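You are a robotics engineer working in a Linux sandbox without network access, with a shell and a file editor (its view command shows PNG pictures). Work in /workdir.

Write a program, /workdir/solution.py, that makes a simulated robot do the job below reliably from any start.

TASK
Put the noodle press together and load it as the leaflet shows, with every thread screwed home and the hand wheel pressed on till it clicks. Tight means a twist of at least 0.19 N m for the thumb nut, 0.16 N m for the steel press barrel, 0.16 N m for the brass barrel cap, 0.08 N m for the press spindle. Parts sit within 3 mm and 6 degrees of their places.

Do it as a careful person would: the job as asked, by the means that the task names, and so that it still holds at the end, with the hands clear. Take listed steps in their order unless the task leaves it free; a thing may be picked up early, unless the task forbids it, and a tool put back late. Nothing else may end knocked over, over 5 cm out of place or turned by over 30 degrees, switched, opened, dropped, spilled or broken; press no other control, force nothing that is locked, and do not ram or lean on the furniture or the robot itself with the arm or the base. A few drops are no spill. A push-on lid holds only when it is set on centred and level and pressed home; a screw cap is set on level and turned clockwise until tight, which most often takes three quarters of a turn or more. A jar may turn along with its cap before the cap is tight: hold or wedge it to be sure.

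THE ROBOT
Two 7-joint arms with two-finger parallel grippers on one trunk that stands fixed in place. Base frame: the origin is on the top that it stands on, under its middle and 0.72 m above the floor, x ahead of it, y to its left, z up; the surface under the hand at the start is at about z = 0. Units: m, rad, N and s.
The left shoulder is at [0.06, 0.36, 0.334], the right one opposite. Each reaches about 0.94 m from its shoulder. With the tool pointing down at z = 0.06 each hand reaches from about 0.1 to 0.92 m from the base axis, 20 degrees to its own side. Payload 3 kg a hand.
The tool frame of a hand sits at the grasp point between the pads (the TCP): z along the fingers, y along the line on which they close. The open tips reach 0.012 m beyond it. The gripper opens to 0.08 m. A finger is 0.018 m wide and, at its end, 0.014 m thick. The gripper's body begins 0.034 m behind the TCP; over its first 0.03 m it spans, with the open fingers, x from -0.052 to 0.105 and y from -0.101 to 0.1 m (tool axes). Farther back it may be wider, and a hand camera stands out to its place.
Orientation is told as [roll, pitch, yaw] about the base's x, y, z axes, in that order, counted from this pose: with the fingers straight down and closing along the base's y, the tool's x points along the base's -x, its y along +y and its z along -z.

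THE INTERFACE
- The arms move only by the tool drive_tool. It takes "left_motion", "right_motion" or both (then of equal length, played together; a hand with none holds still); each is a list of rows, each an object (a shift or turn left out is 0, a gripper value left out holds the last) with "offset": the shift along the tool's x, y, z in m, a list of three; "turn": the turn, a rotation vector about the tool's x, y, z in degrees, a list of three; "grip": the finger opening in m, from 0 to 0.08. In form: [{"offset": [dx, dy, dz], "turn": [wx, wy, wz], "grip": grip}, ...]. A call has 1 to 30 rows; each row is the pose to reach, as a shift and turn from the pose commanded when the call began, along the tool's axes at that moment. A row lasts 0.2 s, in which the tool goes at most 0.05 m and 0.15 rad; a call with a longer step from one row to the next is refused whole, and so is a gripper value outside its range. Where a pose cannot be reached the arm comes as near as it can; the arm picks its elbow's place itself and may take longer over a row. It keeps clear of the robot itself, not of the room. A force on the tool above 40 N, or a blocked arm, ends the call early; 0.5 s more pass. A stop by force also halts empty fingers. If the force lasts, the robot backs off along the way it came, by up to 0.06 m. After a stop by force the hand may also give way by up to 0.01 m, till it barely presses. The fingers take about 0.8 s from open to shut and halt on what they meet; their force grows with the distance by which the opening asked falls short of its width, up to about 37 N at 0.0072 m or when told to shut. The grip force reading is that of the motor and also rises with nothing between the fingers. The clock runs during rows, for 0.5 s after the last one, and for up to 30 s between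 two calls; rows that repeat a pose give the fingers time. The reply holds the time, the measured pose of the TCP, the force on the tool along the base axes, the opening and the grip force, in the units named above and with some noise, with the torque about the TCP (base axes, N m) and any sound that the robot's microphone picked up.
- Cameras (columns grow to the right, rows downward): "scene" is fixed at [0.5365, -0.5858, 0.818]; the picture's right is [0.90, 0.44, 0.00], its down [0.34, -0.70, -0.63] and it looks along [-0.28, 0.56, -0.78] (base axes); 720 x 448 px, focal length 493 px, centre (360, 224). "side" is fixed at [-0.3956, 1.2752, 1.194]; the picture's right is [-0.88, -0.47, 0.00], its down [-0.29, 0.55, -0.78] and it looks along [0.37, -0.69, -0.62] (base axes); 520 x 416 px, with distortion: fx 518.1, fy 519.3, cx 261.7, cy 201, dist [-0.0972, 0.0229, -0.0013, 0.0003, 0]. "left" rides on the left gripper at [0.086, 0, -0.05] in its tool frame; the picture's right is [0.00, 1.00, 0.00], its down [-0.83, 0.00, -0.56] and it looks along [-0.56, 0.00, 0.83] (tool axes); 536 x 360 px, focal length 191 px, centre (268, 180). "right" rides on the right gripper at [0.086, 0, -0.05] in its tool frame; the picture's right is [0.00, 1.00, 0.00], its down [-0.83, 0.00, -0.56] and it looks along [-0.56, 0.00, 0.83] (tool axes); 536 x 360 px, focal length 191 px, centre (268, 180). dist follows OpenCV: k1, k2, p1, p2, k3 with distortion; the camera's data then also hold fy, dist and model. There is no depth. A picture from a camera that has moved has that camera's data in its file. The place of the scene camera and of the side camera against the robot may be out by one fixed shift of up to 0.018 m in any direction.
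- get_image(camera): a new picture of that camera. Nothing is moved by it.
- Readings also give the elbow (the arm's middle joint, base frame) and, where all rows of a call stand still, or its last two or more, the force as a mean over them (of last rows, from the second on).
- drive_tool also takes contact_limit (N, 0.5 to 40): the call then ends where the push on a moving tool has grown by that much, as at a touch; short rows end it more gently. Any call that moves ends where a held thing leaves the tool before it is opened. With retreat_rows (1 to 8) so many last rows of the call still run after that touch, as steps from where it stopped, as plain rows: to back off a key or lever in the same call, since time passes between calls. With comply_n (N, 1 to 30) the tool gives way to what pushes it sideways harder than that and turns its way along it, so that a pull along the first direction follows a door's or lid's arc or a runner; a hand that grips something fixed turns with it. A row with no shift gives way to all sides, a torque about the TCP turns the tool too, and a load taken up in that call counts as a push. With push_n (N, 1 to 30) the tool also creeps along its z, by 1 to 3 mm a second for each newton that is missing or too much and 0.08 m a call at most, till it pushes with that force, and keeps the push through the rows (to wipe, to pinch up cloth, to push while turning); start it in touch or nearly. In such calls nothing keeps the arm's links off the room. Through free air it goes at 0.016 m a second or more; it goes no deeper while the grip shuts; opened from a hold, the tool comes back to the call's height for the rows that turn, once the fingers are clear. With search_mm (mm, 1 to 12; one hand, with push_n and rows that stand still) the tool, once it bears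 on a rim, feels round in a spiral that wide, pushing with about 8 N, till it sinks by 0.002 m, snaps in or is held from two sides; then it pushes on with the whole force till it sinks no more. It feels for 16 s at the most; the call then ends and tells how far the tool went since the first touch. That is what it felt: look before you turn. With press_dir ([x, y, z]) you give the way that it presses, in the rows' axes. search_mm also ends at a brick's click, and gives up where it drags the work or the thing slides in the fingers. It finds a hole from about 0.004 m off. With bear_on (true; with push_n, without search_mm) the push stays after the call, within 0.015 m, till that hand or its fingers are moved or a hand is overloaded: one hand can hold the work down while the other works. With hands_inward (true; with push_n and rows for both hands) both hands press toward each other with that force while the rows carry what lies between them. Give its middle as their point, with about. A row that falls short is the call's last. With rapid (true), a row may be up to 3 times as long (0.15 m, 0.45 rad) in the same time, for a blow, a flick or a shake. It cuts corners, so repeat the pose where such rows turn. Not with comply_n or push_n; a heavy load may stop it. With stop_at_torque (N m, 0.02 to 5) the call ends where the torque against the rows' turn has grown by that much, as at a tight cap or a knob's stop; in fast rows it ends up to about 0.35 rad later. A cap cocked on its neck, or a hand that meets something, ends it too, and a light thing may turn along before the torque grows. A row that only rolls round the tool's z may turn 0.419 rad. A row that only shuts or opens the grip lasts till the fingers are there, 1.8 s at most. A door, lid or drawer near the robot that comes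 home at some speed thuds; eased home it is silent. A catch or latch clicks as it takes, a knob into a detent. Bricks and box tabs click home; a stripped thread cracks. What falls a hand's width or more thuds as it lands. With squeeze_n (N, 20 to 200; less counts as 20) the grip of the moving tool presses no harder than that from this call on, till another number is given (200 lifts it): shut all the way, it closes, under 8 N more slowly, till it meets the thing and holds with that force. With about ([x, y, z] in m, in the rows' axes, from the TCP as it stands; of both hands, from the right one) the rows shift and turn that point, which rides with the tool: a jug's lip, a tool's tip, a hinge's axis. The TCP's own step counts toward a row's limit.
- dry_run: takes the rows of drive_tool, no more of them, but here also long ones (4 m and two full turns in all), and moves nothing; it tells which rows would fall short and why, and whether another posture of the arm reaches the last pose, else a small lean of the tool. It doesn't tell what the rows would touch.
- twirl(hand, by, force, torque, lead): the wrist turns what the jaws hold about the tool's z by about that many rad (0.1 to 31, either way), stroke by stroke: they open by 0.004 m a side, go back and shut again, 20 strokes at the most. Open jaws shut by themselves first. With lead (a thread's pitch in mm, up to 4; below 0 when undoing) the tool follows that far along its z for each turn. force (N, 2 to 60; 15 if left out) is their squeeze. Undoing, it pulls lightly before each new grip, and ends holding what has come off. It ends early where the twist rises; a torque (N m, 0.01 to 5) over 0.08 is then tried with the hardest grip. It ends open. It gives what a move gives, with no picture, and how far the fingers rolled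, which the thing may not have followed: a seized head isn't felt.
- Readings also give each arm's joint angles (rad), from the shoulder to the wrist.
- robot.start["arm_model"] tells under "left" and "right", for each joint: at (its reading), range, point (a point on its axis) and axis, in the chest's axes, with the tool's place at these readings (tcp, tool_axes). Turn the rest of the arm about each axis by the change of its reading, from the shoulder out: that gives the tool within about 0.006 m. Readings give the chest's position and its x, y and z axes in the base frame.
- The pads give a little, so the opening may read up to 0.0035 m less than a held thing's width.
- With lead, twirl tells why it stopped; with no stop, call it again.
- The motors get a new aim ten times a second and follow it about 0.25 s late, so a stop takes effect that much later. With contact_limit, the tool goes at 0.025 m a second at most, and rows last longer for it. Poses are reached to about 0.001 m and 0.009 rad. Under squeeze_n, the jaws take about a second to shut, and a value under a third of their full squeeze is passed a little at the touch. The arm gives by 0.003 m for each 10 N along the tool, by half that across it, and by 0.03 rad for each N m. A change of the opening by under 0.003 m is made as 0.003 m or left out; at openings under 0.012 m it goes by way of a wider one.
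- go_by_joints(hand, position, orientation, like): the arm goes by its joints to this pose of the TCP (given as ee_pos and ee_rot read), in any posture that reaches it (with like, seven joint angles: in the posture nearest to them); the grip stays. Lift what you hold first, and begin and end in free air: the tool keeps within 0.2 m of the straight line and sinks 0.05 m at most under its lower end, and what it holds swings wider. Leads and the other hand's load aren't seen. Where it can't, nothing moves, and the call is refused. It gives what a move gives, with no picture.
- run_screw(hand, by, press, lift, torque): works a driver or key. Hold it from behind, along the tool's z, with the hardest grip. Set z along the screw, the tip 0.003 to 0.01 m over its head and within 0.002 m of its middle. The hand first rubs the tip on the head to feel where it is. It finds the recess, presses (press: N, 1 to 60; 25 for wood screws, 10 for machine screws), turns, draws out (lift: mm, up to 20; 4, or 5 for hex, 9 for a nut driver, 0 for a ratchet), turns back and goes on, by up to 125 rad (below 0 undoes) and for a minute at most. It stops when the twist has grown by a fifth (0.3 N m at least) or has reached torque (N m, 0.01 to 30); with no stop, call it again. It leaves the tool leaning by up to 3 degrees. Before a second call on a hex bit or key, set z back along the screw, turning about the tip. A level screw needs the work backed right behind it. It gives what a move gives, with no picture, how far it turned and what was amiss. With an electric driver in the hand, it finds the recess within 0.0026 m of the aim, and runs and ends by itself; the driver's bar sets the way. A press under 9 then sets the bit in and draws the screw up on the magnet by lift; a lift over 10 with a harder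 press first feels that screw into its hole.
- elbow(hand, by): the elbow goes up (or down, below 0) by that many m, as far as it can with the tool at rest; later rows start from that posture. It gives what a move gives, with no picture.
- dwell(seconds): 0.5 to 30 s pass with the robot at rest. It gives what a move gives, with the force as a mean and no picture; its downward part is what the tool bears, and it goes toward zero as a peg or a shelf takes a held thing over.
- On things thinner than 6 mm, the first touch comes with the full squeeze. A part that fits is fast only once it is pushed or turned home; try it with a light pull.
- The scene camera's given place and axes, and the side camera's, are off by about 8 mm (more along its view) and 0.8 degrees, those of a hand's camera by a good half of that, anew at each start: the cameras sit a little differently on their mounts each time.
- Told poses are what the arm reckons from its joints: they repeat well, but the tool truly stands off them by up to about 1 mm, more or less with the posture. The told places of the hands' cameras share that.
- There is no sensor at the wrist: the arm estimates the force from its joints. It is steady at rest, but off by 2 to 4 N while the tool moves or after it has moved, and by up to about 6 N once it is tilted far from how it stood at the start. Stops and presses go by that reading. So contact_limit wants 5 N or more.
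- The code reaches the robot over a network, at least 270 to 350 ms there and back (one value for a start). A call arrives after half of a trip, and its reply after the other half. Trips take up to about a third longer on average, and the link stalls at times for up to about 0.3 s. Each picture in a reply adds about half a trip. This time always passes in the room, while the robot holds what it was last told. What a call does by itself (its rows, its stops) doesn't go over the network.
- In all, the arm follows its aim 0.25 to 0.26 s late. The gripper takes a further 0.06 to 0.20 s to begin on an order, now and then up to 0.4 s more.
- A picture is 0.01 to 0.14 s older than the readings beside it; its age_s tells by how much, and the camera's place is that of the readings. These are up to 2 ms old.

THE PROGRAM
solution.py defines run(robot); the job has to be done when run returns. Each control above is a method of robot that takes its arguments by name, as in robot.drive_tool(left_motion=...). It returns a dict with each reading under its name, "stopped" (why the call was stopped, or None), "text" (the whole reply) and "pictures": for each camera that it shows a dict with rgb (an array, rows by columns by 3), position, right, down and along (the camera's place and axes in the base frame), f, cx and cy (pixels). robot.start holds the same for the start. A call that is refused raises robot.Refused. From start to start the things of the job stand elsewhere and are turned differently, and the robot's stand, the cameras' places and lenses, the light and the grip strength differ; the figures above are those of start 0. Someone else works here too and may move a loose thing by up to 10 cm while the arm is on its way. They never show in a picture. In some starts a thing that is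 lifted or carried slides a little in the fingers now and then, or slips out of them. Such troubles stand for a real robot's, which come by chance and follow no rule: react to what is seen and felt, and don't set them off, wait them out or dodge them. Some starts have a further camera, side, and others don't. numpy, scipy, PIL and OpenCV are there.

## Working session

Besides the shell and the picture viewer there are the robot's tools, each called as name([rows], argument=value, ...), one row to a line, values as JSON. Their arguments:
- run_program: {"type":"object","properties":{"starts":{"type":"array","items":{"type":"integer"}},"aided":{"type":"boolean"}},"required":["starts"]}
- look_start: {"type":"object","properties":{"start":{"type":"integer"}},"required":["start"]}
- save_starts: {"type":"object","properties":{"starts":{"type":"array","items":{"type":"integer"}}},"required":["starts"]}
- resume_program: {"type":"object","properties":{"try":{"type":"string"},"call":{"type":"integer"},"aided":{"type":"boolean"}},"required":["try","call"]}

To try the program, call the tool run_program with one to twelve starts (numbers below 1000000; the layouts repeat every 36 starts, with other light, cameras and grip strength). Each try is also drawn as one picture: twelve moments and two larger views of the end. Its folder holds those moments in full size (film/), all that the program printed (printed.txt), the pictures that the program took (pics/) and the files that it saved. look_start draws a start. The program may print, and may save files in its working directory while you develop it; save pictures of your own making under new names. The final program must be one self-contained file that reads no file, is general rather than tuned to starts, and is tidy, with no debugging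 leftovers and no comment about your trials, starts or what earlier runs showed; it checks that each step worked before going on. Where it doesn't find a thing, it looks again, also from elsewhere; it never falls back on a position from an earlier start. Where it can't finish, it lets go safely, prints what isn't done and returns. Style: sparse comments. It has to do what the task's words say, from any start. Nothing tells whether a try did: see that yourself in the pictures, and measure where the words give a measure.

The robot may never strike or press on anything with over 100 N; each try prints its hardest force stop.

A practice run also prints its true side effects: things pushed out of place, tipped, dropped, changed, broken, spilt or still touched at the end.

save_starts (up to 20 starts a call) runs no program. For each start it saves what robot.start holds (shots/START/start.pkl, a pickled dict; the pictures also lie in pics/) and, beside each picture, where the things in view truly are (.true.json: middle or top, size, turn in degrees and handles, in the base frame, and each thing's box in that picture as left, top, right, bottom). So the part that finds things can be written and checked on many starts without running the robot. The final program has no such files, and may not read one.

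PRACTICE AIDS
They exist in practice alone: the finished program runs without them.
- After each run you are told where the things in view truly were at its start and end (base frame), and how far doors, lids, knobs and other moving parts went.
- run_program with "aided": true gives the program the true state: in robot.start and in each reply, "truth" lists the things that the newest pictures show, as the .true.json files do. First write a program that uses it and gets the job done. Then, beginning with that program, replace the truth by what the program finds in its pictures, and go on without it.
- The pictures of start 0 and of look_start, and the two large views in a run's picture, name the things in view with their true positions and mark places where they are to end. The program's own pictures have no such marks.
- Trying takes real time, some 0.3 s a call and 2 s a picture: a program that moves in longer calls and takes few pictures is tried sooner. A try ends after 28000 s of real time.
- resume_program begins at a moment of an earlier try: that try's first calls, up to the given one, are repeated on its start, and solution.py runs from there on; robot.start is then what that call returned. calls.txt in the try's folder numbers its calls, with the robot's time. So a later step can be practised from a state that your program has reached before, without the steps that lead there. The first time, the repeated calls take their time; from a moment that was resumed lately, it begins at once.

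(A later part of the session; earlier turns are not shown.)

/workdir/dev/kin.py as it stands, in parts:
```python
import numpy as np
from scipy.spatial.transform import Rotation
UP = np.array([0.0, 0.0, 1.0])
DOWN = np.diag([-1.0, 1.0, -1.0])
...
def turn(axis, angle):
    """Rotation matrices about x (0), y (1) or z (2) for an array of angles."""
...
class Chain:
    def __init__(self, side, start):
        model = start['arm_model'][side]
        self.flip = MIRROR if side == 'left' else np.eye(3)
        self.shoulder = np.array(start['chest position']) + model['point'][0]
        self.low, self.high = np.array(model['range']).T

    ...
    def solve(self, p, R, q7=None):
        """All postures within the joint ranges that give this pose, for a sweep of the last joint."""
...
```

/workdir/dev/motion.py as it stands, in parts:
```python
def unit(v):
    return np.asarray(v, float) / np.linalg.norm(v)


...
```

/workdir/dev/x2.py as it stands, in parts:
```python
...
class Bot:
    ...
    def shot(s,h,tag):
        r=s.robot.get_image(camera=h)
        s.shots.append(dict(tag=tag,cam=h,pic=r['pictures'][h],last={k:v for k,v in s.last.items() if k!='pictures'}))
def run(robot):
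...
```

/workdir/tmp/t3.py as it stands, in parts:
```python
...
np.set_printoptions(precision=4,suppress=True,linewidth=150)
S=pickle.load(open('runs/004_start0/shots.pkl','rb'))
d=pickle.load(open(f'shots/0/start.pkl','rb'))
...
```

View /workdir/tmp/a.png

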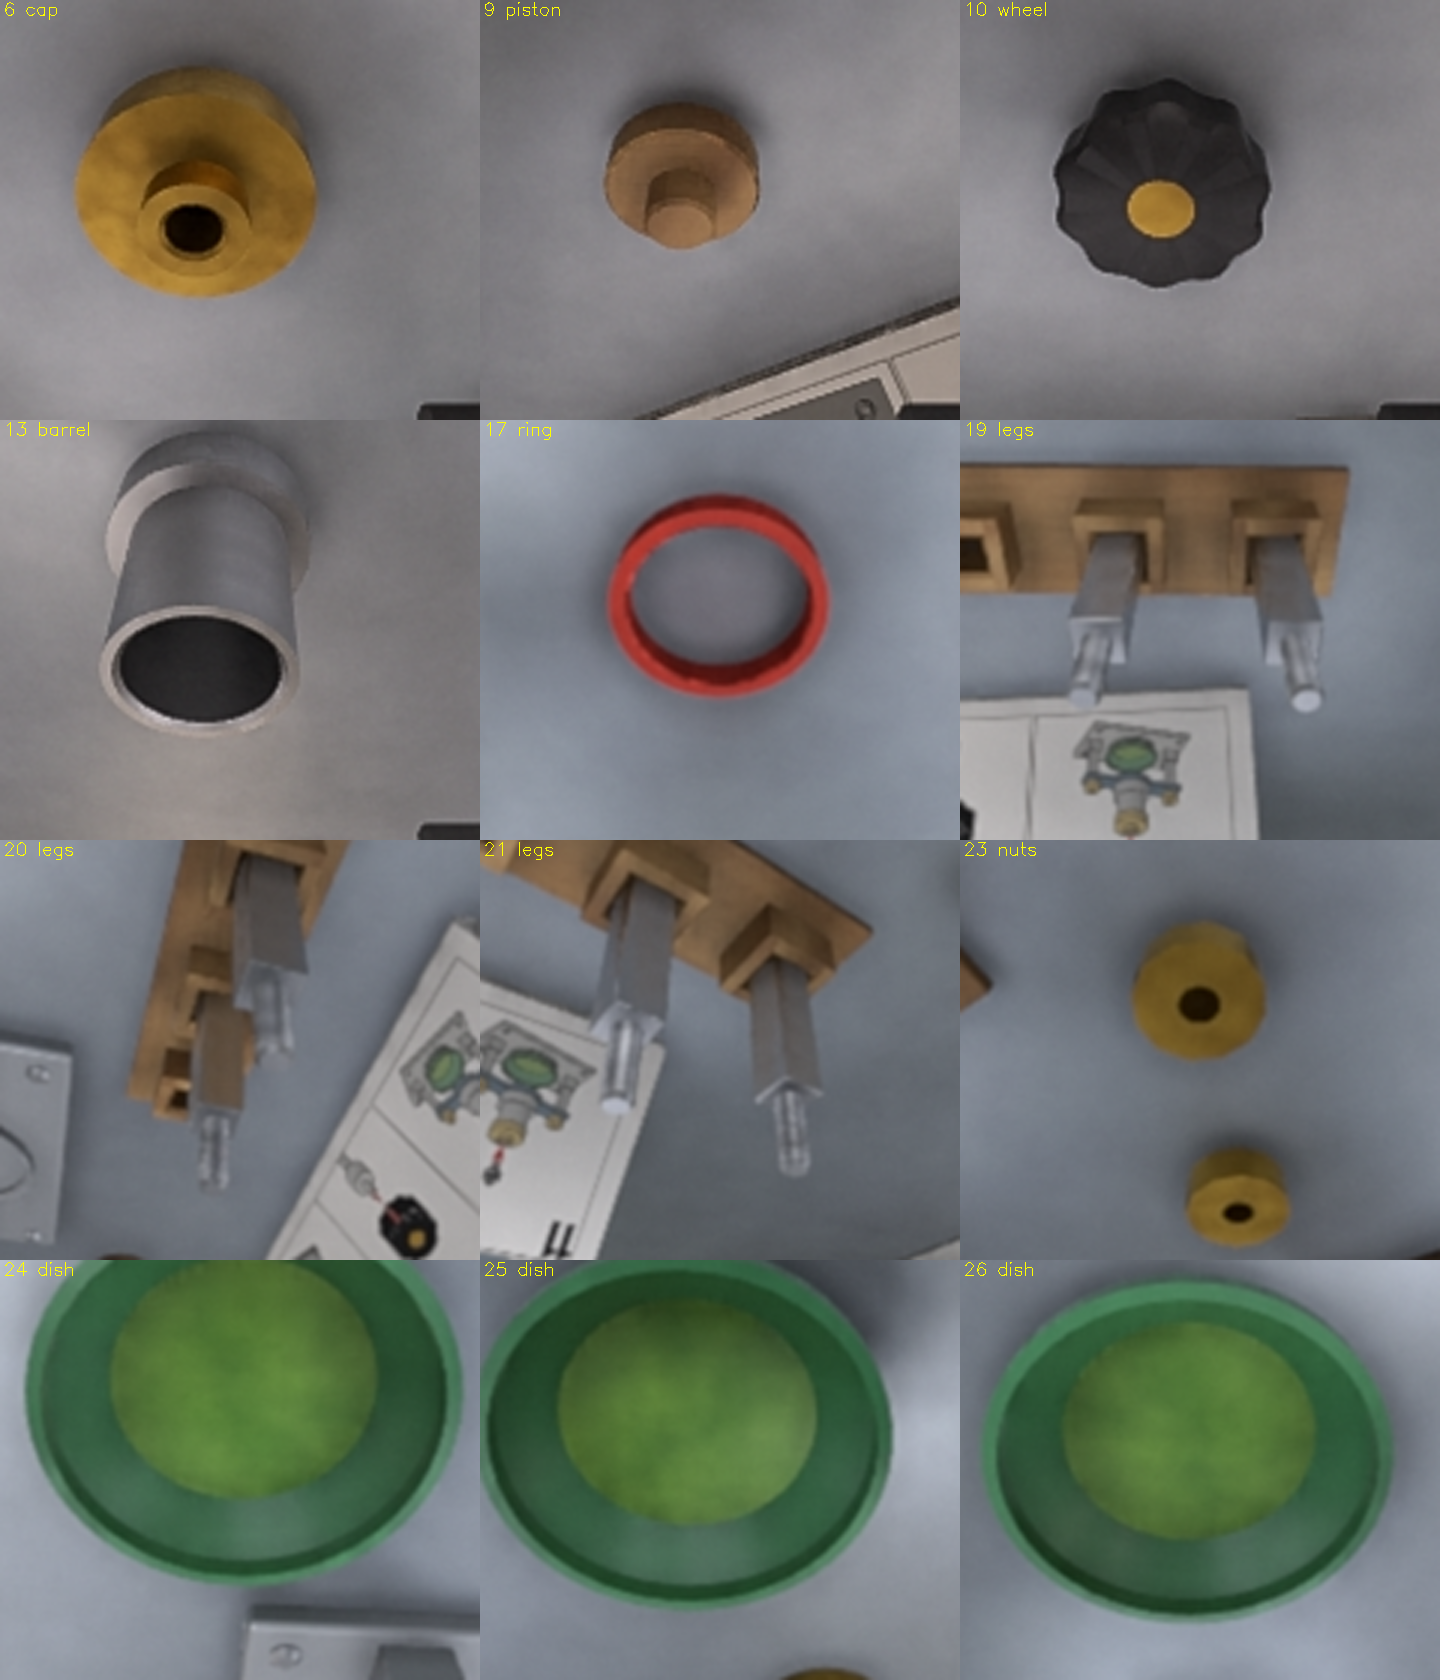

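```bash
cd /workdir; cat > dev/vision.py <<'E'


class Lathe:
    """A turned solid from its outline of (radius, height) in mm; a single pair is only a drawn circle."""

    def __init__(self, *outline, at=(0, 0), smooth=()):
        self.outline, self.at = np.array(outline, float) / 1000, np.r_[at, 0] / 1000
        radius, height = self.outline.T
        self.low = self.at + [-radius.max(), -radius.max(), height.min()]
        self.high = self.at + [radius.max(), radius.max(), height.max()]
        self.section = np.zeros((int(np.ptp(height) / 2e-4) + 3, int(radius.max() / 2e-4) + 3), np.uint8)
        cv2.fillPoly(self.section, [np.round((self.outline - [0, height.min()]) / 2e-4 + [0, 1]).astype(np.int32)], 1)
        self.section = cv2.erode(self.section, np.ones((3, 3), np.uint8)) > 0
        points, tangents = [], []
        for i, (r, z) in enumerate(self.outline):
            if r > 0 and i not in smooth:
                a = np.linspace(0, 2 * np.pi, 4 * int(3 + r / 0.0019), endpoint=False)
                points.append(np.c_[r * np.cos(a), r * np.sin(a), 0 * a + z] + self.at)
                tangents.append(np.c_[-np.sin(a), np.cos(a), 0 * a])
        self.creases = np.vstack(points), np.vstack(tangents)

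    def inside(self, points):
        row = np.round((points[..., 2] - self.low[2]) / 2e-4 + 1).astype(int)
        column = np.round(np.hypot(points[..., 0] - self.at[0], points[..., 1] - self.at[1]) / 2e-4).astype(int)
        return self.section[row.clip(0, len(self.section) - 1), column.clip(0, self.section.shape[1] - 1)]

    def edges(self, eye):
        out, eye = [self.creases], eye - self.at
        for (r0, z0), (r1, z1) in zip(self.outline, self.outline[1:]):
            if z1 - z0 > 0.0025 and r0 > 0:
                cosine = (r0 + (r1 - r0) / (z1 - z0) * (eye[2] - z0)) / max(np.hypot(eye[0], eye[1]), 1e-6)
                for a in np.arctan2(eye[1], eye[0]) + np.arccos(cosine) * np.array([-1, 1]) if abs(cosine) < 1 else ():
                    out.append(stroke(self.at + [r0 * np.cos(a), r0 * np.sin(a), z0],
                                      self.at + [r1 * np.cos(a), r1 * np.sin(a), z1]))
        return [np.vstack(x) for x in zip(*out)]


class Block:
    """A box in mm from its half widths and heights, with a square hole of some half width from above."""

    def __init__(self, half, bottom, top, at=(0, 0), hole=0.0):
        self.at, self.hole = np.r_[at, 0] / 1000, hole / 1000
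        self.low = self.at + np.r_[-half[0], -half[1], bottom] / 1000
        self.high = self.at + np.r_[half[0], half[1], top] / 1000
        lines = []
        for size in [half] + [(hole, hole)] * (hole > 0):
            corners = np.array([[1, 1, 0], [-1, 1, 0], [-1, -1, 0], [1, -1, 0]]) * np.r_[size, 0] / 1000 + self.at
            for a, b in zip(corners, np.roll(corners, 1, 0)):
                lines.append(stroke(a + self.high[2] * UP, b + self.high[2] * UP))
                if size is half:
                    lines.append(stroke(a + self.low[2] * UP, b + self.low[2] * UP))
                    lines.append(stroke(a + self.low[2] * UP, a + self.high[2] * UP))
        self.creases = [np.vstack(x) for x in zip(*lines)]

    def inside(self, points):
        within = ((points > self.low + 2e-4) & (points < self.high - 2e-4)).all(-1)
        return within & (abs(points - self.at)[..., :2].max(-1) > self.hole + 2e-4) if self.hole else within

    def edges(self, eye):
        return self.creases


def stroke(a, b):
    count = int(np.linalg.norm(b - a) / 0.00243) + 1
    return a + (b - a) * (np.arange(count)[:, None] + 0.5) / count, np.tile(unit(b - a), (count, 1))


class Thing:
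    """A shape at a pose; `free` holds the shifts and turns that a fit may give it, each as large as is likely."""

    def __init__(self, name, p, R=np.eye(3), shape=None):
        self.name, self.shape = name, shape or SHAPES[name]
        self.p, self.R = np.array(p, float), np.array(R, float)
        self.free = ON_TABLE if name in ANGULAR else ON_TABLE[:2]

    yaw = property(lambda self: np.arctan2(self.R[1, 0], self.R[0, 0]))
    axis = property(lambda self: self.R[:, 2])

    def at(self, local):
        return self.p + np.asarray(local, float) @ self.R.T

    def moved(self, twist):
        self.p = self.p + twist[:3]
        self.R = Rotation.from_rotvec(twist[3:]).as_matrix() @ self.R

    def hides(self, points, eye):
        points, eye = (points - self.p) @ self.R, (eye - self.p) @ self.R
        length = np.linalg.norm(eye - points, axis=1)
        rays = (eye - points) / length[:, None] + 1e-12
        hidden = np.zeros(len(points), bool)
        for solid in self.shape:
            a, b = (solid.low - points) / rays, (solid.high - points) / rays
            enter, leave = np.minimum(a, b).max(1).clip(3e-4), np.minimum(np.maximum(a, b).min(1), length)
            hit = np.flatnonzero((leave > enter) & ~hidden)
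            steps = np.linspace(enter[hit], leave[hit], 40, axis=1)
            hidden[hit] = solid.inside(points[hit, None] + steps[..., None] * rays[hit, None]).any(1)
        return hidden

    def outline(self, view, others=()):
        """Points on the edges that a view can see, with the edges' normals in the picture."""
        edges = [solid.edges((view.eye - self.p) @ self.R) for solid in self.shape]
        points, tangents = (np.vstack(x) for x in zip(*edges))
        points, tangents = self.at(points), tangents @ self.R.T
        keep = view.shows(points)
        points, tangents = points[keep], tangents[keep]
        for thing in (self, *view.fingers, *others):
            keep = ~thing.hides(points, view.eye)
            points, tangents = points[keep], tangents[keep]
        along = view.project(points + 1e-4 * tangents) - view.project(points)
        length = np.linalg.norm(along, axis=1)
        keep = length > 0.3e-4 * view.f / np.linalg.norm(points - view.eye, axis=1)
        return points[keep], (along[:, ::-1] * [-1, 1])[keep] / length[keep, None]


class Lens:
    """How a camera truly sits against its told place: a shift and a turn along the picture's axes."""

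    def __init__(self):
        self.error = np.zeros(6)


class View:
    def __init__(self, picture, lens, mount=None, opening=0.08):
        self.rgb, self.lens = picture['rgb'].astype(np.float32), lens
        self.f, self.centre = picture['f'], np.array([picture['cx'], picture['cy']]) - 0.5
        self.told = np.array(picture['position'])
        self.told_axes = Rotation.from_matrix(np.stack([picture[k] for k in ('right', 'down', 'along')], 1)).as_matrix()
        self.fingers = ()
        if mount is not None:
            self.R = self.told_axes @ mount[1].T
            self.p = self.told - self.R @ mount[0]
            self.fingers = (Thing('fingers', self.p, self.R, finger_shape(opening * 1000)),)
        self.soft = cv2.GaussianBlur(np.sqrt(self.rgb + 12), (0, 0), 0.7)
        gx, gy = (cv2.Sobel(self.soft, cv2.CV_32F, *order, scale=1 / 8) for order in ((1, 0), (0, 1)))
        power = (gx * gx + gy * gy).sum(2)
        self.noise = max(float(np.sqrt(np.percentile(power, 30))), 0.015)
        scale = cv2.dilate(power, np.ones((3, 3), np.uint8)) + (3 * self.noise + 0.03) ** 2
        grain = np.dstack([(gx * gx - gy * gy).sum(2) / scale, 2 * (gx * gy).sum(2) / scale])
        self.grain = cv2.GaussianBlur(grain, (0, 0), 0.5)

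    eye = property(lambda self: self.told + self.told_axes @ self.lens.error[:3])
    axes = property(lambda self: self.told_axes @ Rotation.from_rotvec(self.lens.error[3:]).as_matrix())

    def project(self, points):
        local = (points - self.eye) @ self.axes
        return self.centre + self.f * local[..., :2] / local[..., 2:].clip(1e-3)

    def shows(self, points, border=4):
        pixels = self.project(points)
        return ((pixels > border) & (pixels < np.array(self.rgb.shape[1::-1]) - 1 - border)).all(-1)

    def on_plane(self, pixels, height):
        rays = np.concatenate([(pixels - self.centre) / self.f, np.ones_like(pixels[..., :1])], -1) @ self.axes.T
        return self.eye + rays * (height - self.eye[2]) / rays[..., 2:].clip(None, -1e-3)

    def pixel_size(self, point):
        return (point - self.eye) @ self.axes[:, 2] / self.f

    def offsets(self, points, normals, reach):
        """How far along each normal the picture's nearest clear edge lies, and how clear it is."""
        steps = np.arange(-reach - 1.5, reach + 1.6, 0.5)
        pixels = self.project(points)[:, None] + steps[:, None] * normals[:, None]
        aside = (normals[:, ::-1] * [1, -1])[:, None]
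        profile = sum(sample(self.soft, pixels + k * aside) for k in (-0.8, 0, 0.8)) / 3
        slope = np.linalg.norm(profile[:, 2:] - profile[:, :-2], axis=2)
        before, here, after, steps = slope[:, :-2], slope[:, 1:-1], slope[:, 2:], steps[2:-2]
        clear = here ** 2 / (here ** 2 + (3 * self.noise + 0.05) ** 2)
        worth = ((here >= before) & (here > after)) * clear * here ** 0.3 * np.exp(-0.7 * (steps / reach) ** 2)
        rows, best = np.arange(len(points)), worth.argmax(1)
        a, b, c = before[rows, best], here[rows, best], after[rows, best]
        offset = steps[best] + 0.25 * ((a - c) / np.minimum(a - 2 * b + c, -1e-6)).clip(-1, 1)
        return offset, clear[rows, best] * (worth[rows, best] > 0)


def sample(image, pixels):
    pixels = np.asarray(pixels, np.float32)
    flat = pixels.reshape(len(pixels), -1, 2)
    values = cv2.remap(image, flat, None, cv2.INTER_LINEAR, borderMode=cv2.BORDER_REPLICATE)
    return values.reshape(pixels.shape[:-1] + image.shape[2:])


def finger_shape(opening):
    return [Block((11, half), low, high, at=(0, s * (opening / 2 + middle))) for s in (-1, 1)
            for half, middle, low, high in ((8, 7, -10, 13.5), (10, 14, -24, -10), (14, 15, -45, -24))]


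def pulls(thing, view, others, reach):
    """For each edge point: its pull in pixels, its weight, and how the picture moves along the normal with it."""
    points, normals = thing.outline(view, others)
    if len(points) < 8:
        return None
    offset, weight = view.offsets(points, normals, reach)
    local = (points - view.eye) @ view.axes
    lever = np.c_[normals, -(normals * local[:, :2]).sum(1) / local[:, 2]] * view.f / local[:, 2:]
    return points, offset, weight, lever @ view.axes.T


def adjust(things, views, others=(), reaches=(3, 2, 1.5, 1.5), lenses=()):
    """Draws the things' edges onto those of the pictures, moving the things and the given lenses."""
    sizes = [len(thing.free) for thing in things] + [6] * len(lenses)
    slots = [slice(end - size, end) for size, end in zip(sizes, np.cumsum(sizes))]
    total = np.zeros(sum(sizes))
    for slot, lens in zip(slots[len(things):], lenses):
        total[slot] = lens.error / LENS_SPREAD
    for reach in reaches:
        rows, wanted, weights = [], [], []
        for view in views:
            for thing, slot in zip(things, slots):
                found = pulls(thing, view, [x for x in others if x is not thing], reach)
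                if found is None:
                    continue
                points, offset, weight, lever = found
                row = np.zeros((len(points), len(total)))
                row[:, slot] = np.c_[lever, np.cross(points - thing.p, lever)] @ thing.free.T
                if view.lens in lenses:
                    own = np.c_[lever @ view.told_axes, np.cross(points - view.eye, lever) @ view.axes]
                    row[:, slots[len(things) + lenses.index(view.lens)]] = -own * LENS_SPREAD
                rows.append(row), wanted.append(offset), weights.append(weight)
        if not rows:
            return
        rows, wanted, weights = np.vstack(rows), np.concatenate(wanted), np.concatenate(weights)
        step = np.zeros(len(total))
        for _ in range(6):
            weighted = rows.T * weights / (1 + ((rows @ step - wanted) / (0.3 * reach)) ** 2)
            step = np.linalg.solve(weighted @ rows + np.eye(len(total)), weighted @ wanted - total)
        total += step
        for thing, slot in zip(things, slots):
            thing.moved(step[slot] @ thing.free)
        for slot, lens in zip(slots[len(things):], lenses):
            lens.error = total[slot] * LENS_SPREAD


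def agreement(thing, views, others=(), shifts=np.zeros((1, 3)), most=400):
    """How well the pictures' edges run along the thing's, for each of some shifts of it: about 0 to 0.8."""
    total, count = np.zeros(len(shifts)), 0
    for view in views:
        points, normals = thing.outline(view, others)
        if len(points) < 8:
            continue
        keep = np.linspace(0, len(points) - 1, min(most, len(points))).astype(int)
        points, (nx, ny) = points[keep], normals[keep].T
        grain = sample(view.grain, view.project(points[:, None] + shifts))
        weight = len(normals) / view.pixel_size(thing.p)
        total += weight * np.einsum('nsk,nk->s', grain, np.c_[nx * nx - ny * ny, 2 * nx * ny]) / len(points)
        count += weight
    return total / max(count, 1e-9)


def grid(first, second, radius, step):
    a = np.arange(-int(radius / step), int(radius / step) + 1) * step
    u, v = (x.ravel() for x in np.meshgrid(a, a))
    keep = np.hypot(u, v) <= radius
    return u[keep, None] * first + v[keep, None] * second


def search(thing, views, radius, turns=(0.0,), others=()):
    """Slides and turns a thing over the table to where it fits best; gives the agreement there."""
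    step = max(1.2 * min(view.pixel_size(thing.p) for view in views), radius / 25)
    shifts = grid(*np.eye(3)[:2], radius, step)
    R, best = thing.R, (-1.0, 0, thing.R)
    for angle in turns:
        thing.R = turn(2, angle) @ R
        score = agreement(thing, views, others, shifts, 120)
        if score.max() > best[0]:
            best = score.max(), shifts[score.argmax()], thing.R
    thing.p, thing.R = thing.p + best[1], best[2]
    adjust([thing], views, others)
    return agreement(thing, views, others)[0]


ON_TABLE = np.array([[0.01, 0, 0, 0, 0, 0], [0, 0.01, 0, 0, 0, 0], [0, 0, 0, 0, 0, 0.2]])
LENS_SPREAD = np.array([0.005, 0.005, 0.008, 0.01, 0.01, 0.01])
ANGULAR = ('base', 'bridge', 'rack', 'leg', 'spindle', 'leaflet')
E
sed -i 's/^import numpy as np/import cv2\nimport numpy as np/' dev/kin.py
cat > tmp/dv.py <<'E'
import sys,pickle,os,glob,json
os.chdir('/workdir')
for f in ('kin','motion','vision','shapes'):
    if os.path.exists(f'dev/{f}.py'): exec(open(f'dev/{f}.py').read())
from PIL import Image
np.set_printoptions(precision=2,suppress=True,linewidth=170)
def mount_of(start,h):
    pic=start['pictures'][h]; R=Rotation.from_euler('xyz',start[h+'_ee_rot']).as_matrix()@DOWN
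    return R.T@(pic['position']-start[h+'_ee_pos']), R.T@Rotation.from_matrix(np.stack([pic[k] for k in('right','down','along')],1)).as_matrix()
def load(run,s):
    start=pickle.load(open(f'shots/{s%36}/start.pkl','rb')); S=pickle.load(open(run+'/shots.pkl','rb'))
    lens={h:Lens() for h in('left','right','scene')}
    V=[View(x['pic'],lens[x['cam']],mount_of(start,x['cam']) if x['cam']!='scene' else None,x['last'].get(x['cam']+'_opening',0.08)) for x in S]
    for v,x in zip(V,S): v.tag=x['tag']; v.cam=x['cam']
    return V,lens
def draw(v,things,zoom=3,size=(160,140),centre=None,others=(),label=''):
    c=v.project(things[0].p+[0,0,0.01]) if centre is None else np.array(centre,float)
    o=np.round(c-np.array(size)/2)
    M=np.array([[zoom,0,(0.5-o[0])*zoom-0.5],[0,zoom,(0.5-o[1])*zoom-0.5]],float)
    im=cv2.warpAffine(v.rgb.astype(np.uint8),M,(int(size[0]*zoom),int(size[1]*zoom)),flags=cv2.INTER_CUBIC)
    for t in things:
        P,n=t.outline(v,[x for x in others if x is not t])
        for u in v.project(P): cv2.circle(im,tuple(np.round((M@np.r_[u,1])*16).astype(int)),14,(255,0,255),-1,cv2.LINE_AA,4)
    cv2.putText(im,label,(3,15),0,0.5,(255,255,0))
    return im
def sheet(ims,cols=3,out='tmp/a.png'):
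    ims=list(ims)
    while len(ims)%cols: ims.append(ims[0]*0)
    Image.fromarray(np.vstack([np.hstack(ims[i:i+cols]) for i in range(0,len(ims),cols)])).save(out)
def measure(items,views,lenses=(),reaches=(3,2,2,1.5,1.5,1.2),sig=1.5):
    """items: (thing, builder, dims dict name->value (free ones in list), views)"""
    for reach in reaches:
        sizes=[len(t.free)+len(fr) for t,b,d,fr,vs in items]+[6]*len(lenses)
        sl=[slice(e-s,e) for s,e in zip(sizes,np.cumsum(sizes))]; N=sum(sizes)
        A=[];B=[];W=[]
        for (t,b,d,fr,vs),s in zip(items,sl):
            t.shape=b(**d)
            for v in vs:
                f=pulls(t,v,getattr(t,'occ',()),reach)
                if f is None: continue
                P,o,w,lev=f; row=np.zeros((len(P),N))
                row[:,s.start:s.start+len(t.free)]=np.c_[lev,np.cross(P-t.p,lev)]@t.free.T
                eye=(v.eye-t.p)@t.R
                allp=lambda sh: t.at(np.vstack([x.edges(eye)[0] for x in sh]))
                P0=allp(t.shape); idx=np.linalg.norm(P[:,None]-P0,axis=2).argmin(1)
                for k,name in enumerate(fr):
                    P1=allp(b(**{**d,name:d[name]+1e-5}))
                    if len(P1)==len(P0): row[:,s.start+len(t.free)+k]=((P1-P0)[idx]*lev).sum(1)/1e-5*sig
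                if v.lens in lenses:
                    row[:,sl[len(items)+lenses.index(v.lens)]]=-np.c_[lev@v.told_axes,np.cross(P-v.eye,lev)@v.axes]*LENS_SPREAD
                A.append(row);B.append(o);W.append(w)
        A=np.vstack(A);B=np.concatenate(B);W=np.concatenate(W); st=np.zeros(N)
        for _ in range(6):
            Wt=A.T*W/(1+((A@st-B)/(0.3*reach))**2); st=np.linalg.solve(Wt@A+np.eye(N)*2,Wt@B)
        for (t,b,d,fr,vs),s in zip(items,sl):
            t.moved(st[s][:len(t.free)]@t.free)
            for k,name in enumerate(fr): d[name]+=st[s][len(t.free)+k]*sig
            t.shape=b(**d)
        for s,l in zip(sl[len(items):],lenses): l.error=l.error+st[s]*LENS_SPREAD
    print('median residual',np.median(abs(A@st-B)))
    for t,b,d,fr,vs in items: print(t.name,t.p*1000,'yaw %.1f'%np.degrees(t.yaw),{k:round(float(x),1) for k,x in d.items()})
    for l in lenses: print('lens',l.error*1000)
E
cat > tmp/m1.py <<'E'
exec(open('/workdir/tmp/dv.py').read())
V,lens=load('runs/006_start0',0)
def base(L=85,W=52,H=6,sx=68,so=10.5,si=7.5,sh=24,ro=36,ri=33,rh=10):
    return [Block((L,W),0,H),Lathe((ri,H),(ro,H),(ro,rh),(ri,rh))]+[Block((so,so),H,sh,at=(s*sx,0),hole=si) for s in(-1,1)]
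def cap(r=27,h=16,rb=12,hb=26,ri=6): return [Lathe((0,0),(r,0),(r,h),(rb,h),(rb,hb),(ri,hb),(ri,1),(0,1),smooth=(6,))]
def ring(r=22,h=8,ri=18.5): return [Lathe((ri,0),(r,0),(r,h),(ri,h))]
def nut(r=13.5,h=15,ri=4): return [Lathe((ri,0),(r,0),(r,h),(ri,h),smooth=(0,))]
def barrel(r=29,h=16,rb=22,hb=64,ri=19): return [Lathe((ri,0),(r,0),(r,h),(rb,h),(rb,hb),(ri,hb),smooth=(0,))]
def piston(r=18,h=10,rb=7,hb=22): return [Lathe((0,0),(r,0),(r,h),(rb,h),(rb,hb),(0,hb))]
import inspect
def item(b,p,vs,yaw=0,fixed=(),**k):
    d={n:float(x.default) for n,x in inspect.signature(b).parameters.items()}; d.update(k)
    t=Thing(b.__name__,p,turn(2,yaw),b(**d)); return (t,b,d,[n for n in d if n not in fixed],vs)
if __name__=='__main__':
    it=[item(base,[0.322,0.04,0],[V[i] for i in(0,1,2,3,4,14,15,16)],np.pi/2),item(cap,[.285,-.158,0],V[6:8]),item(piston,[.411,-.071,0],V[8:10]),item(barrel,[.35,-.34,0],V[12:14]),item(ring,[.177,-.137,0],V[17:19]),item(nut,[.353,.281,0],V[22:24])]
    sheet([draw(V[i],[it[0][0]],2,(250,200),label=str(i)) for i in (0,1,3,14,15,16)]+[draw(x[4][0],[x[0]],5,(100,80)) for x in it[1:]])
E
python3 tmp/m1.py
```

```text
(no output)
```

View /workdir/tmp/a.png

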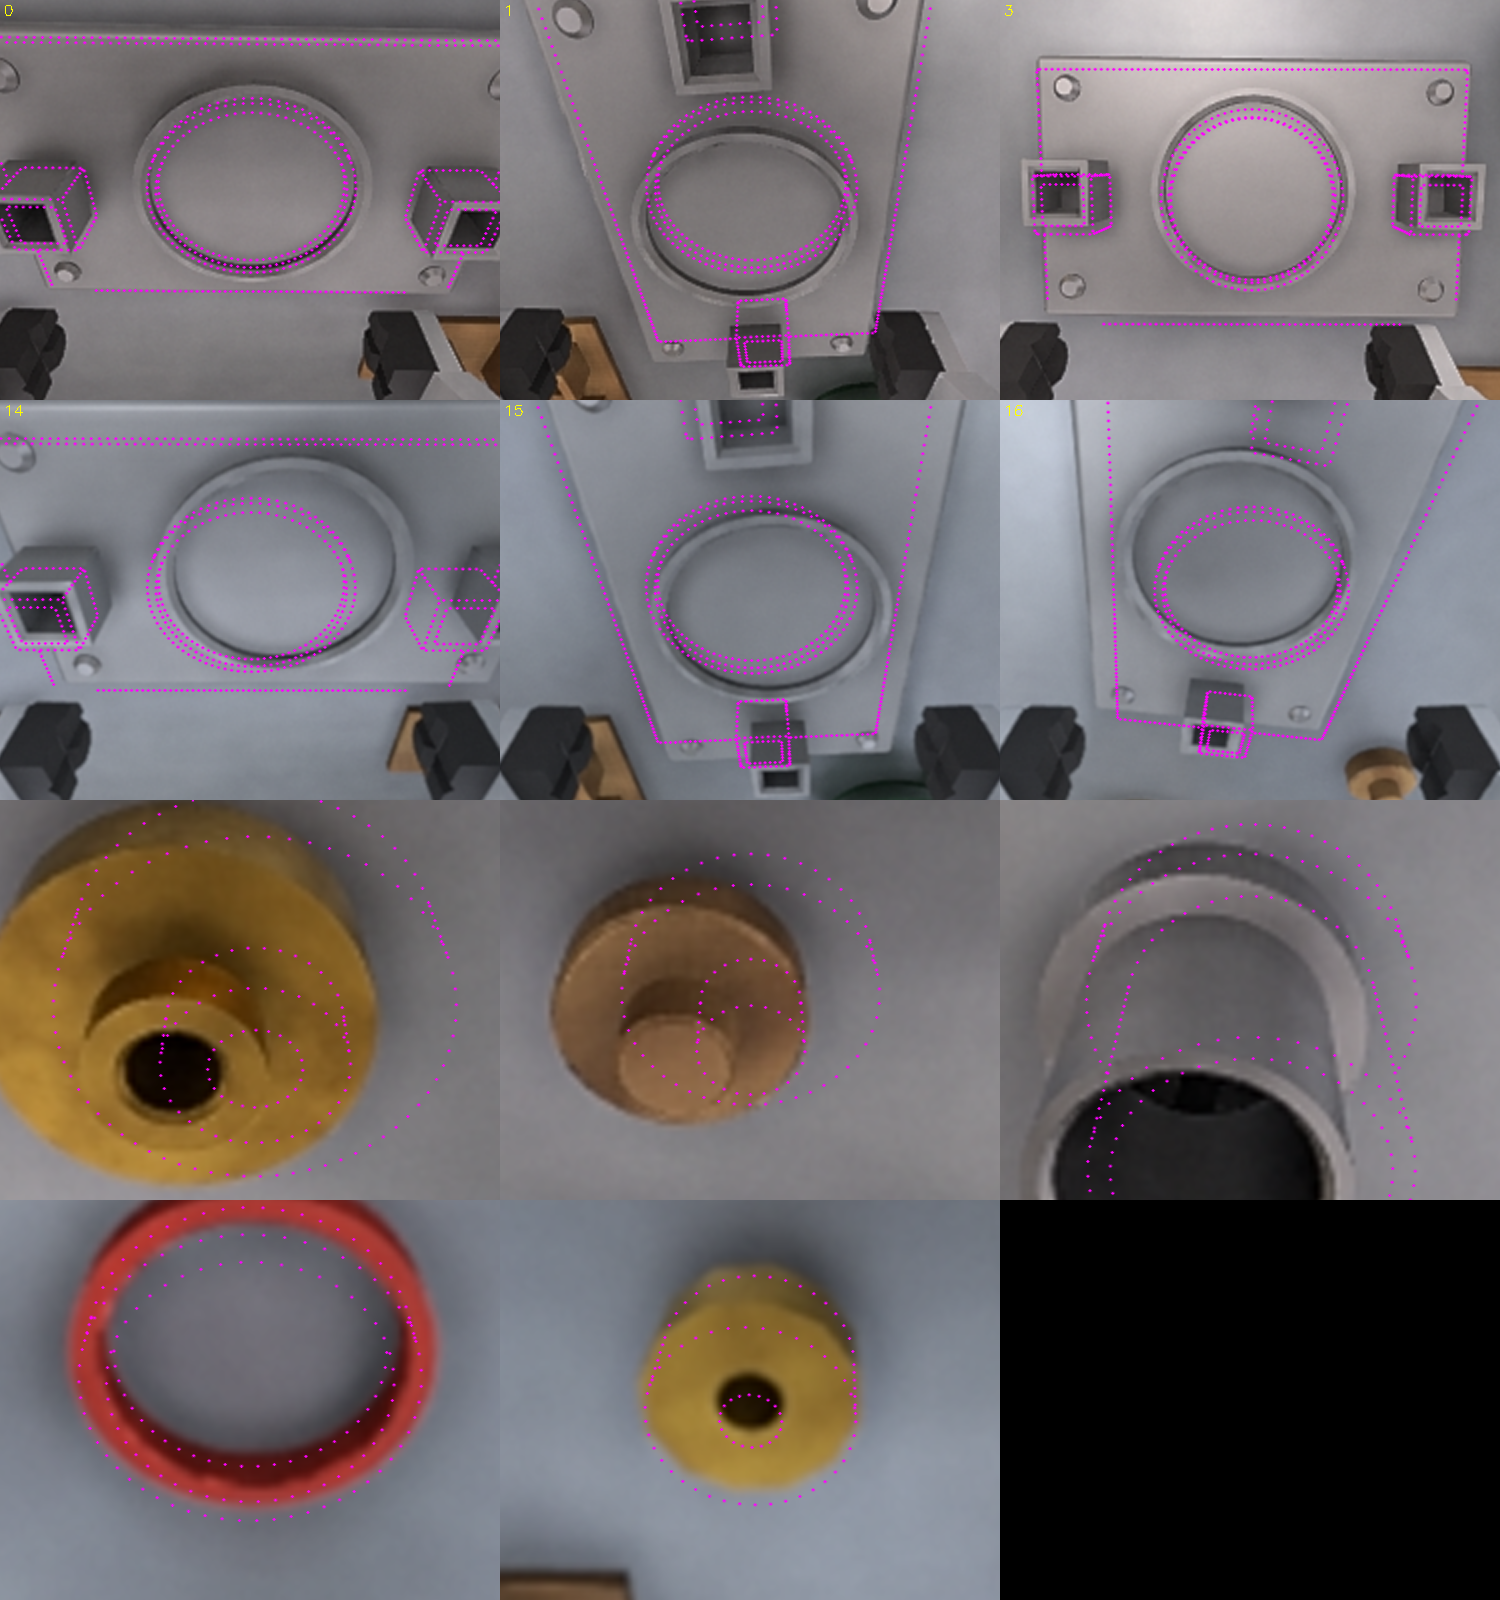

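```bash
cd /workdir; cat > tmp/m2.py <<'E'
exec(open('/workdir/tmp/m1.py').read().split("if __name__")[0])
from scipy.optimize import least_squares
def dish(r=44,h=22,ri=41.5,lip=19,rf=27,hf=4,rb=33): return [Lathe((0,0),(rb,0),(r,lip),(r,h),(ri,h),(ri,lip),(rf,hf),(0,hf))]
def die(r=22,h=8): return [Lathe((0,0),(r,0),(r,h),(0,h))]
def dough(r=17,h=34): return [Lathe((0,0),(r,0),(r,h),(0,h))]
def wheel(r=26,h=14,rb=7.5,hb=17): return [Lathe((0,0),(r,0),(r,h),(rb,hb),(0,hb))]
def bridge(L=83,W=12,H=8,r=32,h=8,rc=25,hc=20,ri=22.5,hs=6,rs=18,sx=70,hr=4.5):
    return [Lathe((rs,0),(r,0),(r,h),(rc,h),(rc,hc),(ri,hc),(ri,hs),(rs,hs))]+[Block(((L-28)/2,W),0,H,at=(s*(L+28)/2,0)) for s in(-1,1)]+[Lathe((hr,H),at=(s*sx,0)) for s in(-1,1)]
def rack(L=75,W=24,H=5,so=13,si=8.5,sh=22,sx=50): return [Block((L,W),0,H)]+[Block((so,so),H,sh,at=(s*sx,0),hole=si) for s in(-1,0,1)]
def leg(w=7,h=62,r=4,H=86): return [Block((w,w),0,h),Lathe((0,h),(r,h),(r,H),(0,H))]
parts={'cap':(cap,[.285,-.158]),'piston':(piston,[.411,-.071]),'barrel':(barrel,[.35,-.34]),'ring':(ring,[.177,-.137]),'nut':(nut,[.353,.281]),'dish':(dish,[.257,.207]),'die':(die,[.132,.192]),'wheel':(wheel,[.41,-.235])}
if __name__=='__main__':
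    for h in('right','left'):
        obs=[]
        for v in V:
            if v.cam!=h: continue
            for n,(b,p) in parts.items():
                t=Thing(n,np.r_[p,0],shape=b())
                if v.shows(t.p,30) and np.linalg.norm(t.p-v.eye)<0.5:
                    s=search(t,[v],0.025)
                    if s>0.3: obs.append((v,np.r_[p,0.012],v.project(t.p+[0,0,0.012])))
        def res(x):
            lens[h].error=x; return np.concatenate([v.project(P)-u for v,P,u in obs])
        r=least_squares(res,np.zeros(6),loss='cauchy',x_scale=0.01); res(r.x); print(h,len(obs),r.x*1000,np.median(abs(r.fun)))
    pickle.dump({h:l.error for h,l in lens.items()},open('tmp/lens0.pkl','wb'))
    it=[item(base,[0.322,0.036,0],[V[i] for i in(0,1,2,3,4,14,15,16)],np.pi/2,ro=39.5,ri=36,so=11.5,sx=70,sh=26)]
    search(it[0][0],it[0][4],0.01)
    for n,vs in (('cap',V[6:8]),('piston',V[8:10]),('barrel',V[12:14]),('ring',V[17:19]),('nut',V[22:24]),('dish',V[24:27]),('wheel',V[10:12])):
        it.append(item(parts[n][0],np.r_[parts[n][1],0],vs,fixed={'cap':('r','hb'),'piston':('r',),'barrel':('r','hb'),'ring':('r',),'dish':('r','h')}.get(n,())))
    measure(it,V,[lens['right'],lens['left']],reaches=(4,4,3,3,2,2,1.5,1.5,1.2))
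    pickle.dump({h:l.error for h,l in lens.items()},open('tmp/lens0.pkl','wb'))
    sheet([draw(V[i],[it[0][0]],2,(250,200),label=str(i)) for i in (1,3,14)]+[draw(x[4][0],[x[0]],3.125,(160,128)) for x in it[1:4]+it[6:]]+[draw(V[23],[it[5][0]],5,(100,80))])
E
python3 tmp/m2.py
```

```text
right 38 [ 8.23 -0.96 -0.26  8.9   7.83 -6.89] 0.5865964647328141
left 32 [ 0.6   4.22  8.48  2.78 -2.68  1.17] 0.8122724372507406Traceback (most recent call last):
  File "/workdir/tmp/m2.py", line 30, in <module>
    measure(it,V,[lens['right'],lens['left']],reaches=(4,4,3,3,2,2,1.5,1.5,1.2))
    ~~~~~~~^^^^^^^^^^^^^^^^^^^^^^^^^^^^^^^^^^^^^^^^^^^^^^^^^^^^^^^^^^^^^^^^^^^^^
  File "<string>", line 58, in measure
  File "<string>", line 4, in base
  File "<string>", line 46, in __init__
TypeError: can't multiply sequence by non-int of type 'numpy.bool'
```

View /workdir/tmp/a.png

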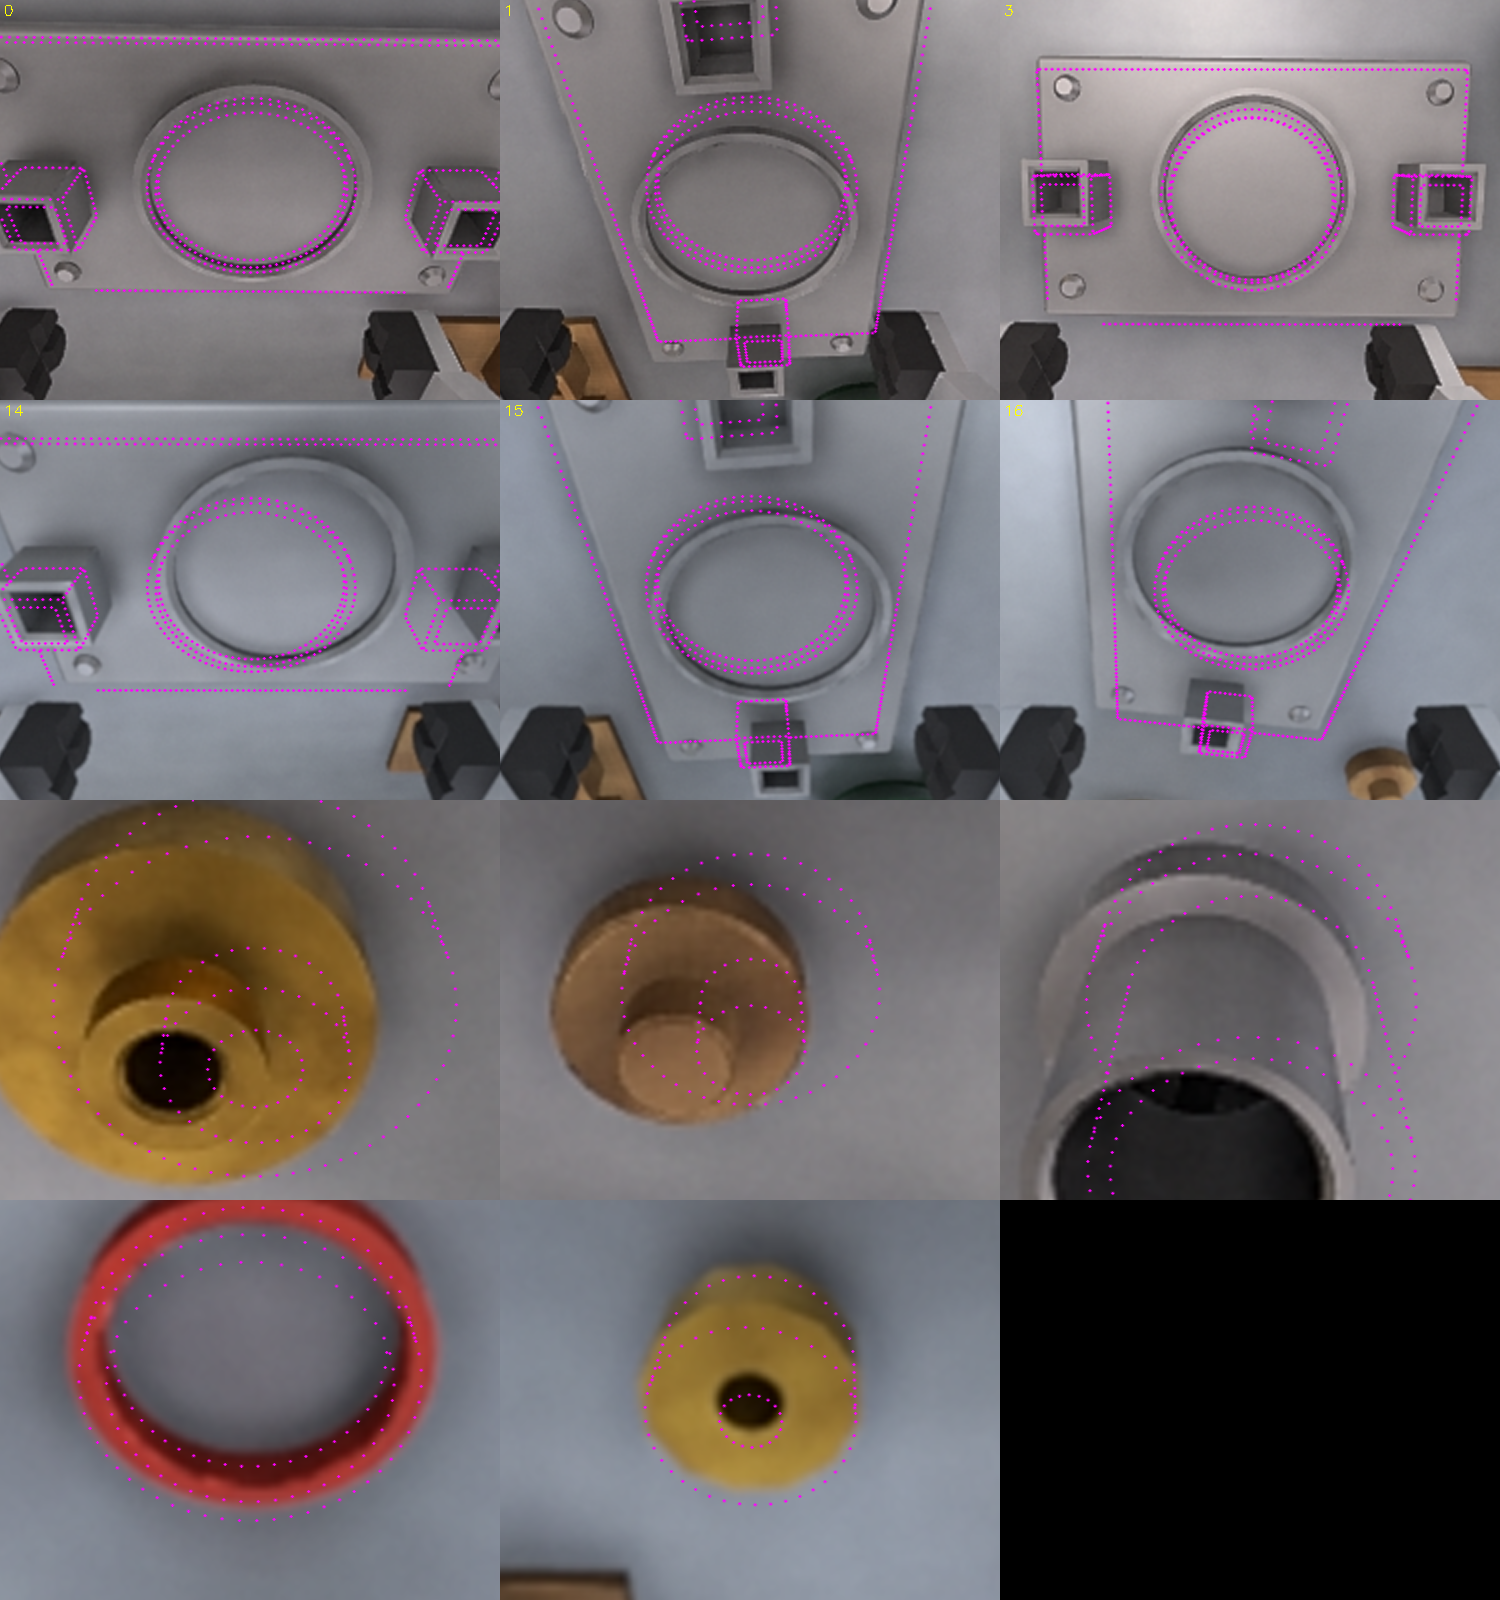

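```bash
cd /workdir; sed -i 's/\[(hole, hole)\] \* (hole > 0)/[(hole, hole)] * bool(hole)/' dev/vision.py; python3 tmp/m2.py
```

```text
right 38 [ 8.23 -0.96 -0.26  8.9   7.83 -6.89] 0.5865964647328141
left 32 [ 0.6   4.22  8.48  2.78 -2.68  1.17] 0.8122724372507406
median residual 0.36302000193103284
base [316.25  48.6    0.  ] yaw 89.4 {'L': 84.0, 'W': 50.8, 'H': 8.6, 'sx': 68.8, 'so': 11.5, 'si': 7.5, 'sh': 27.9, 'ro': 36.9, 'ri': 36.9, 'rh': 8.4}
cap [ 286.05 -158.95    0.  ] yaw 0.0 {'r': 27.0, 'h': 15.4, 'rb': 12.0, 'hb': 26.0, 'ri': 6.0}
piston [412.35 -71.79   0.  ] yaw 0.0 {'r': 18.0, 'h': 11.0, 'rb': 7.9, 'hb': 21.8}
barrel [ 350.95 -340.88    0.  ] yaw 0.0 {'r': 29.0, 'h': 16.6, 'rb': 22.6, 'hb': 64.0, 'ri': 17.2}
ring [ 177.89 -137.08    0.  ] yaw 0.0 {'r': 22.0, 'h': 7.7, 'ri': 18.7}
nut [353.86 282.24   0.  ] yaw 0.0 {'r': 13.0, 'h': 15.3, 'ri': 3.8}
dish [257.86 207.87   0.  ] yaw 0.0 {'r': 44.0, 'h': 22.0, 'ri': 40.9, 'lip': 22.0, 'rf': 30.5, 'hf': 4.4, 'rb': 33.0}
wheel [ 410.75 -235.64    0.  ] yaw 0.0 {'r': 26.7, 'h': 13.2, 'rb': 8.1, 'hb': 17.0}
lens [ 9.26  1.29 -0.55 19.84 -0.49  1.51]
lens [ 1.39  3.11  7.77 -0.16 -6.75  9.98]
```

```bash
cd /workdir; sed -i 's/item(base,\[0.322,0.036,0\]/item(base,[0.318,0.047,0]/; s/ro=39.5,ri=36,so=11.5,sx=70,sh=26/ro=38.5,ri=35,so=11.5,sx=69,sh=28,H=8,rh=12/' tmp/m2.py; python3 tmp/m2.py
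```

```text
right 38 [ 8.23 -0.96 -0.26  8.9   7.83 -6.89] 0.5865964647328141
left 32 [ 0.6   4.22  8.48  2.78 -2.68  1.17] 0.8122724372507406
median residual 0.3492829651176207
base [315.94  50.     0.  ] yaw 90.0 {'L': 84.2, 'W': 50.9, 'H': 9.5, 'sx': 68.9, 'so': 11.4, 'si': 7.3, 'sh': 29.4, 'ro': 37.6, 'ri': 34.7, 'rh': 10.0}
cap [ 286.03 -159.16    0.  ] yaw 0.0 {'r': 27.0, 'h': 15.7, 'rb': 12.1, 'hb': 26.0, 'ri': 6.0}
piston [412.05 -71.72   0.  ] yaw 0.0 {'r': 18.0, 'h': 11.2, 'rb': 8.0, 'hb': 21.8}
barrel [ 351.   -340.77    0.  ] yaw 0.0 {'r': 29.0, 'h': 16.7, 'rb': 22.8, 'hb': 64.0, 'ri': 17.4}
ring [ 177.85 -137.04    0.  ] yaw 0.0 {'r': 22.0, 'h': 7.5, 'ri': 18.7}
nut [353.97 282.18   0.  ] yaw 0.0 {'r': 13.0, 'h': 15.0, 'ri': 3.8}
dish [257.77 207.86   0.  ] yaw 0.0 {'r': 44.0, 'h': 22.0, 'ri': 40.9, 'lip': 22.0, 'rf': 30.5, 'hf': 4.5, 'rb': 33.0}
wheel [ 410.76 -235.64    0.  ] yaw 0.0 {'r': 27.0, 'h': 13.1, 'rb': 8.2, 'hb': 16.7}
lens [ 8.48  0.19 -1.7  13.24  5.63 -8.83]
lens [ 0.6   2.13  8.02 -7.54 -0.12  2.85]
```

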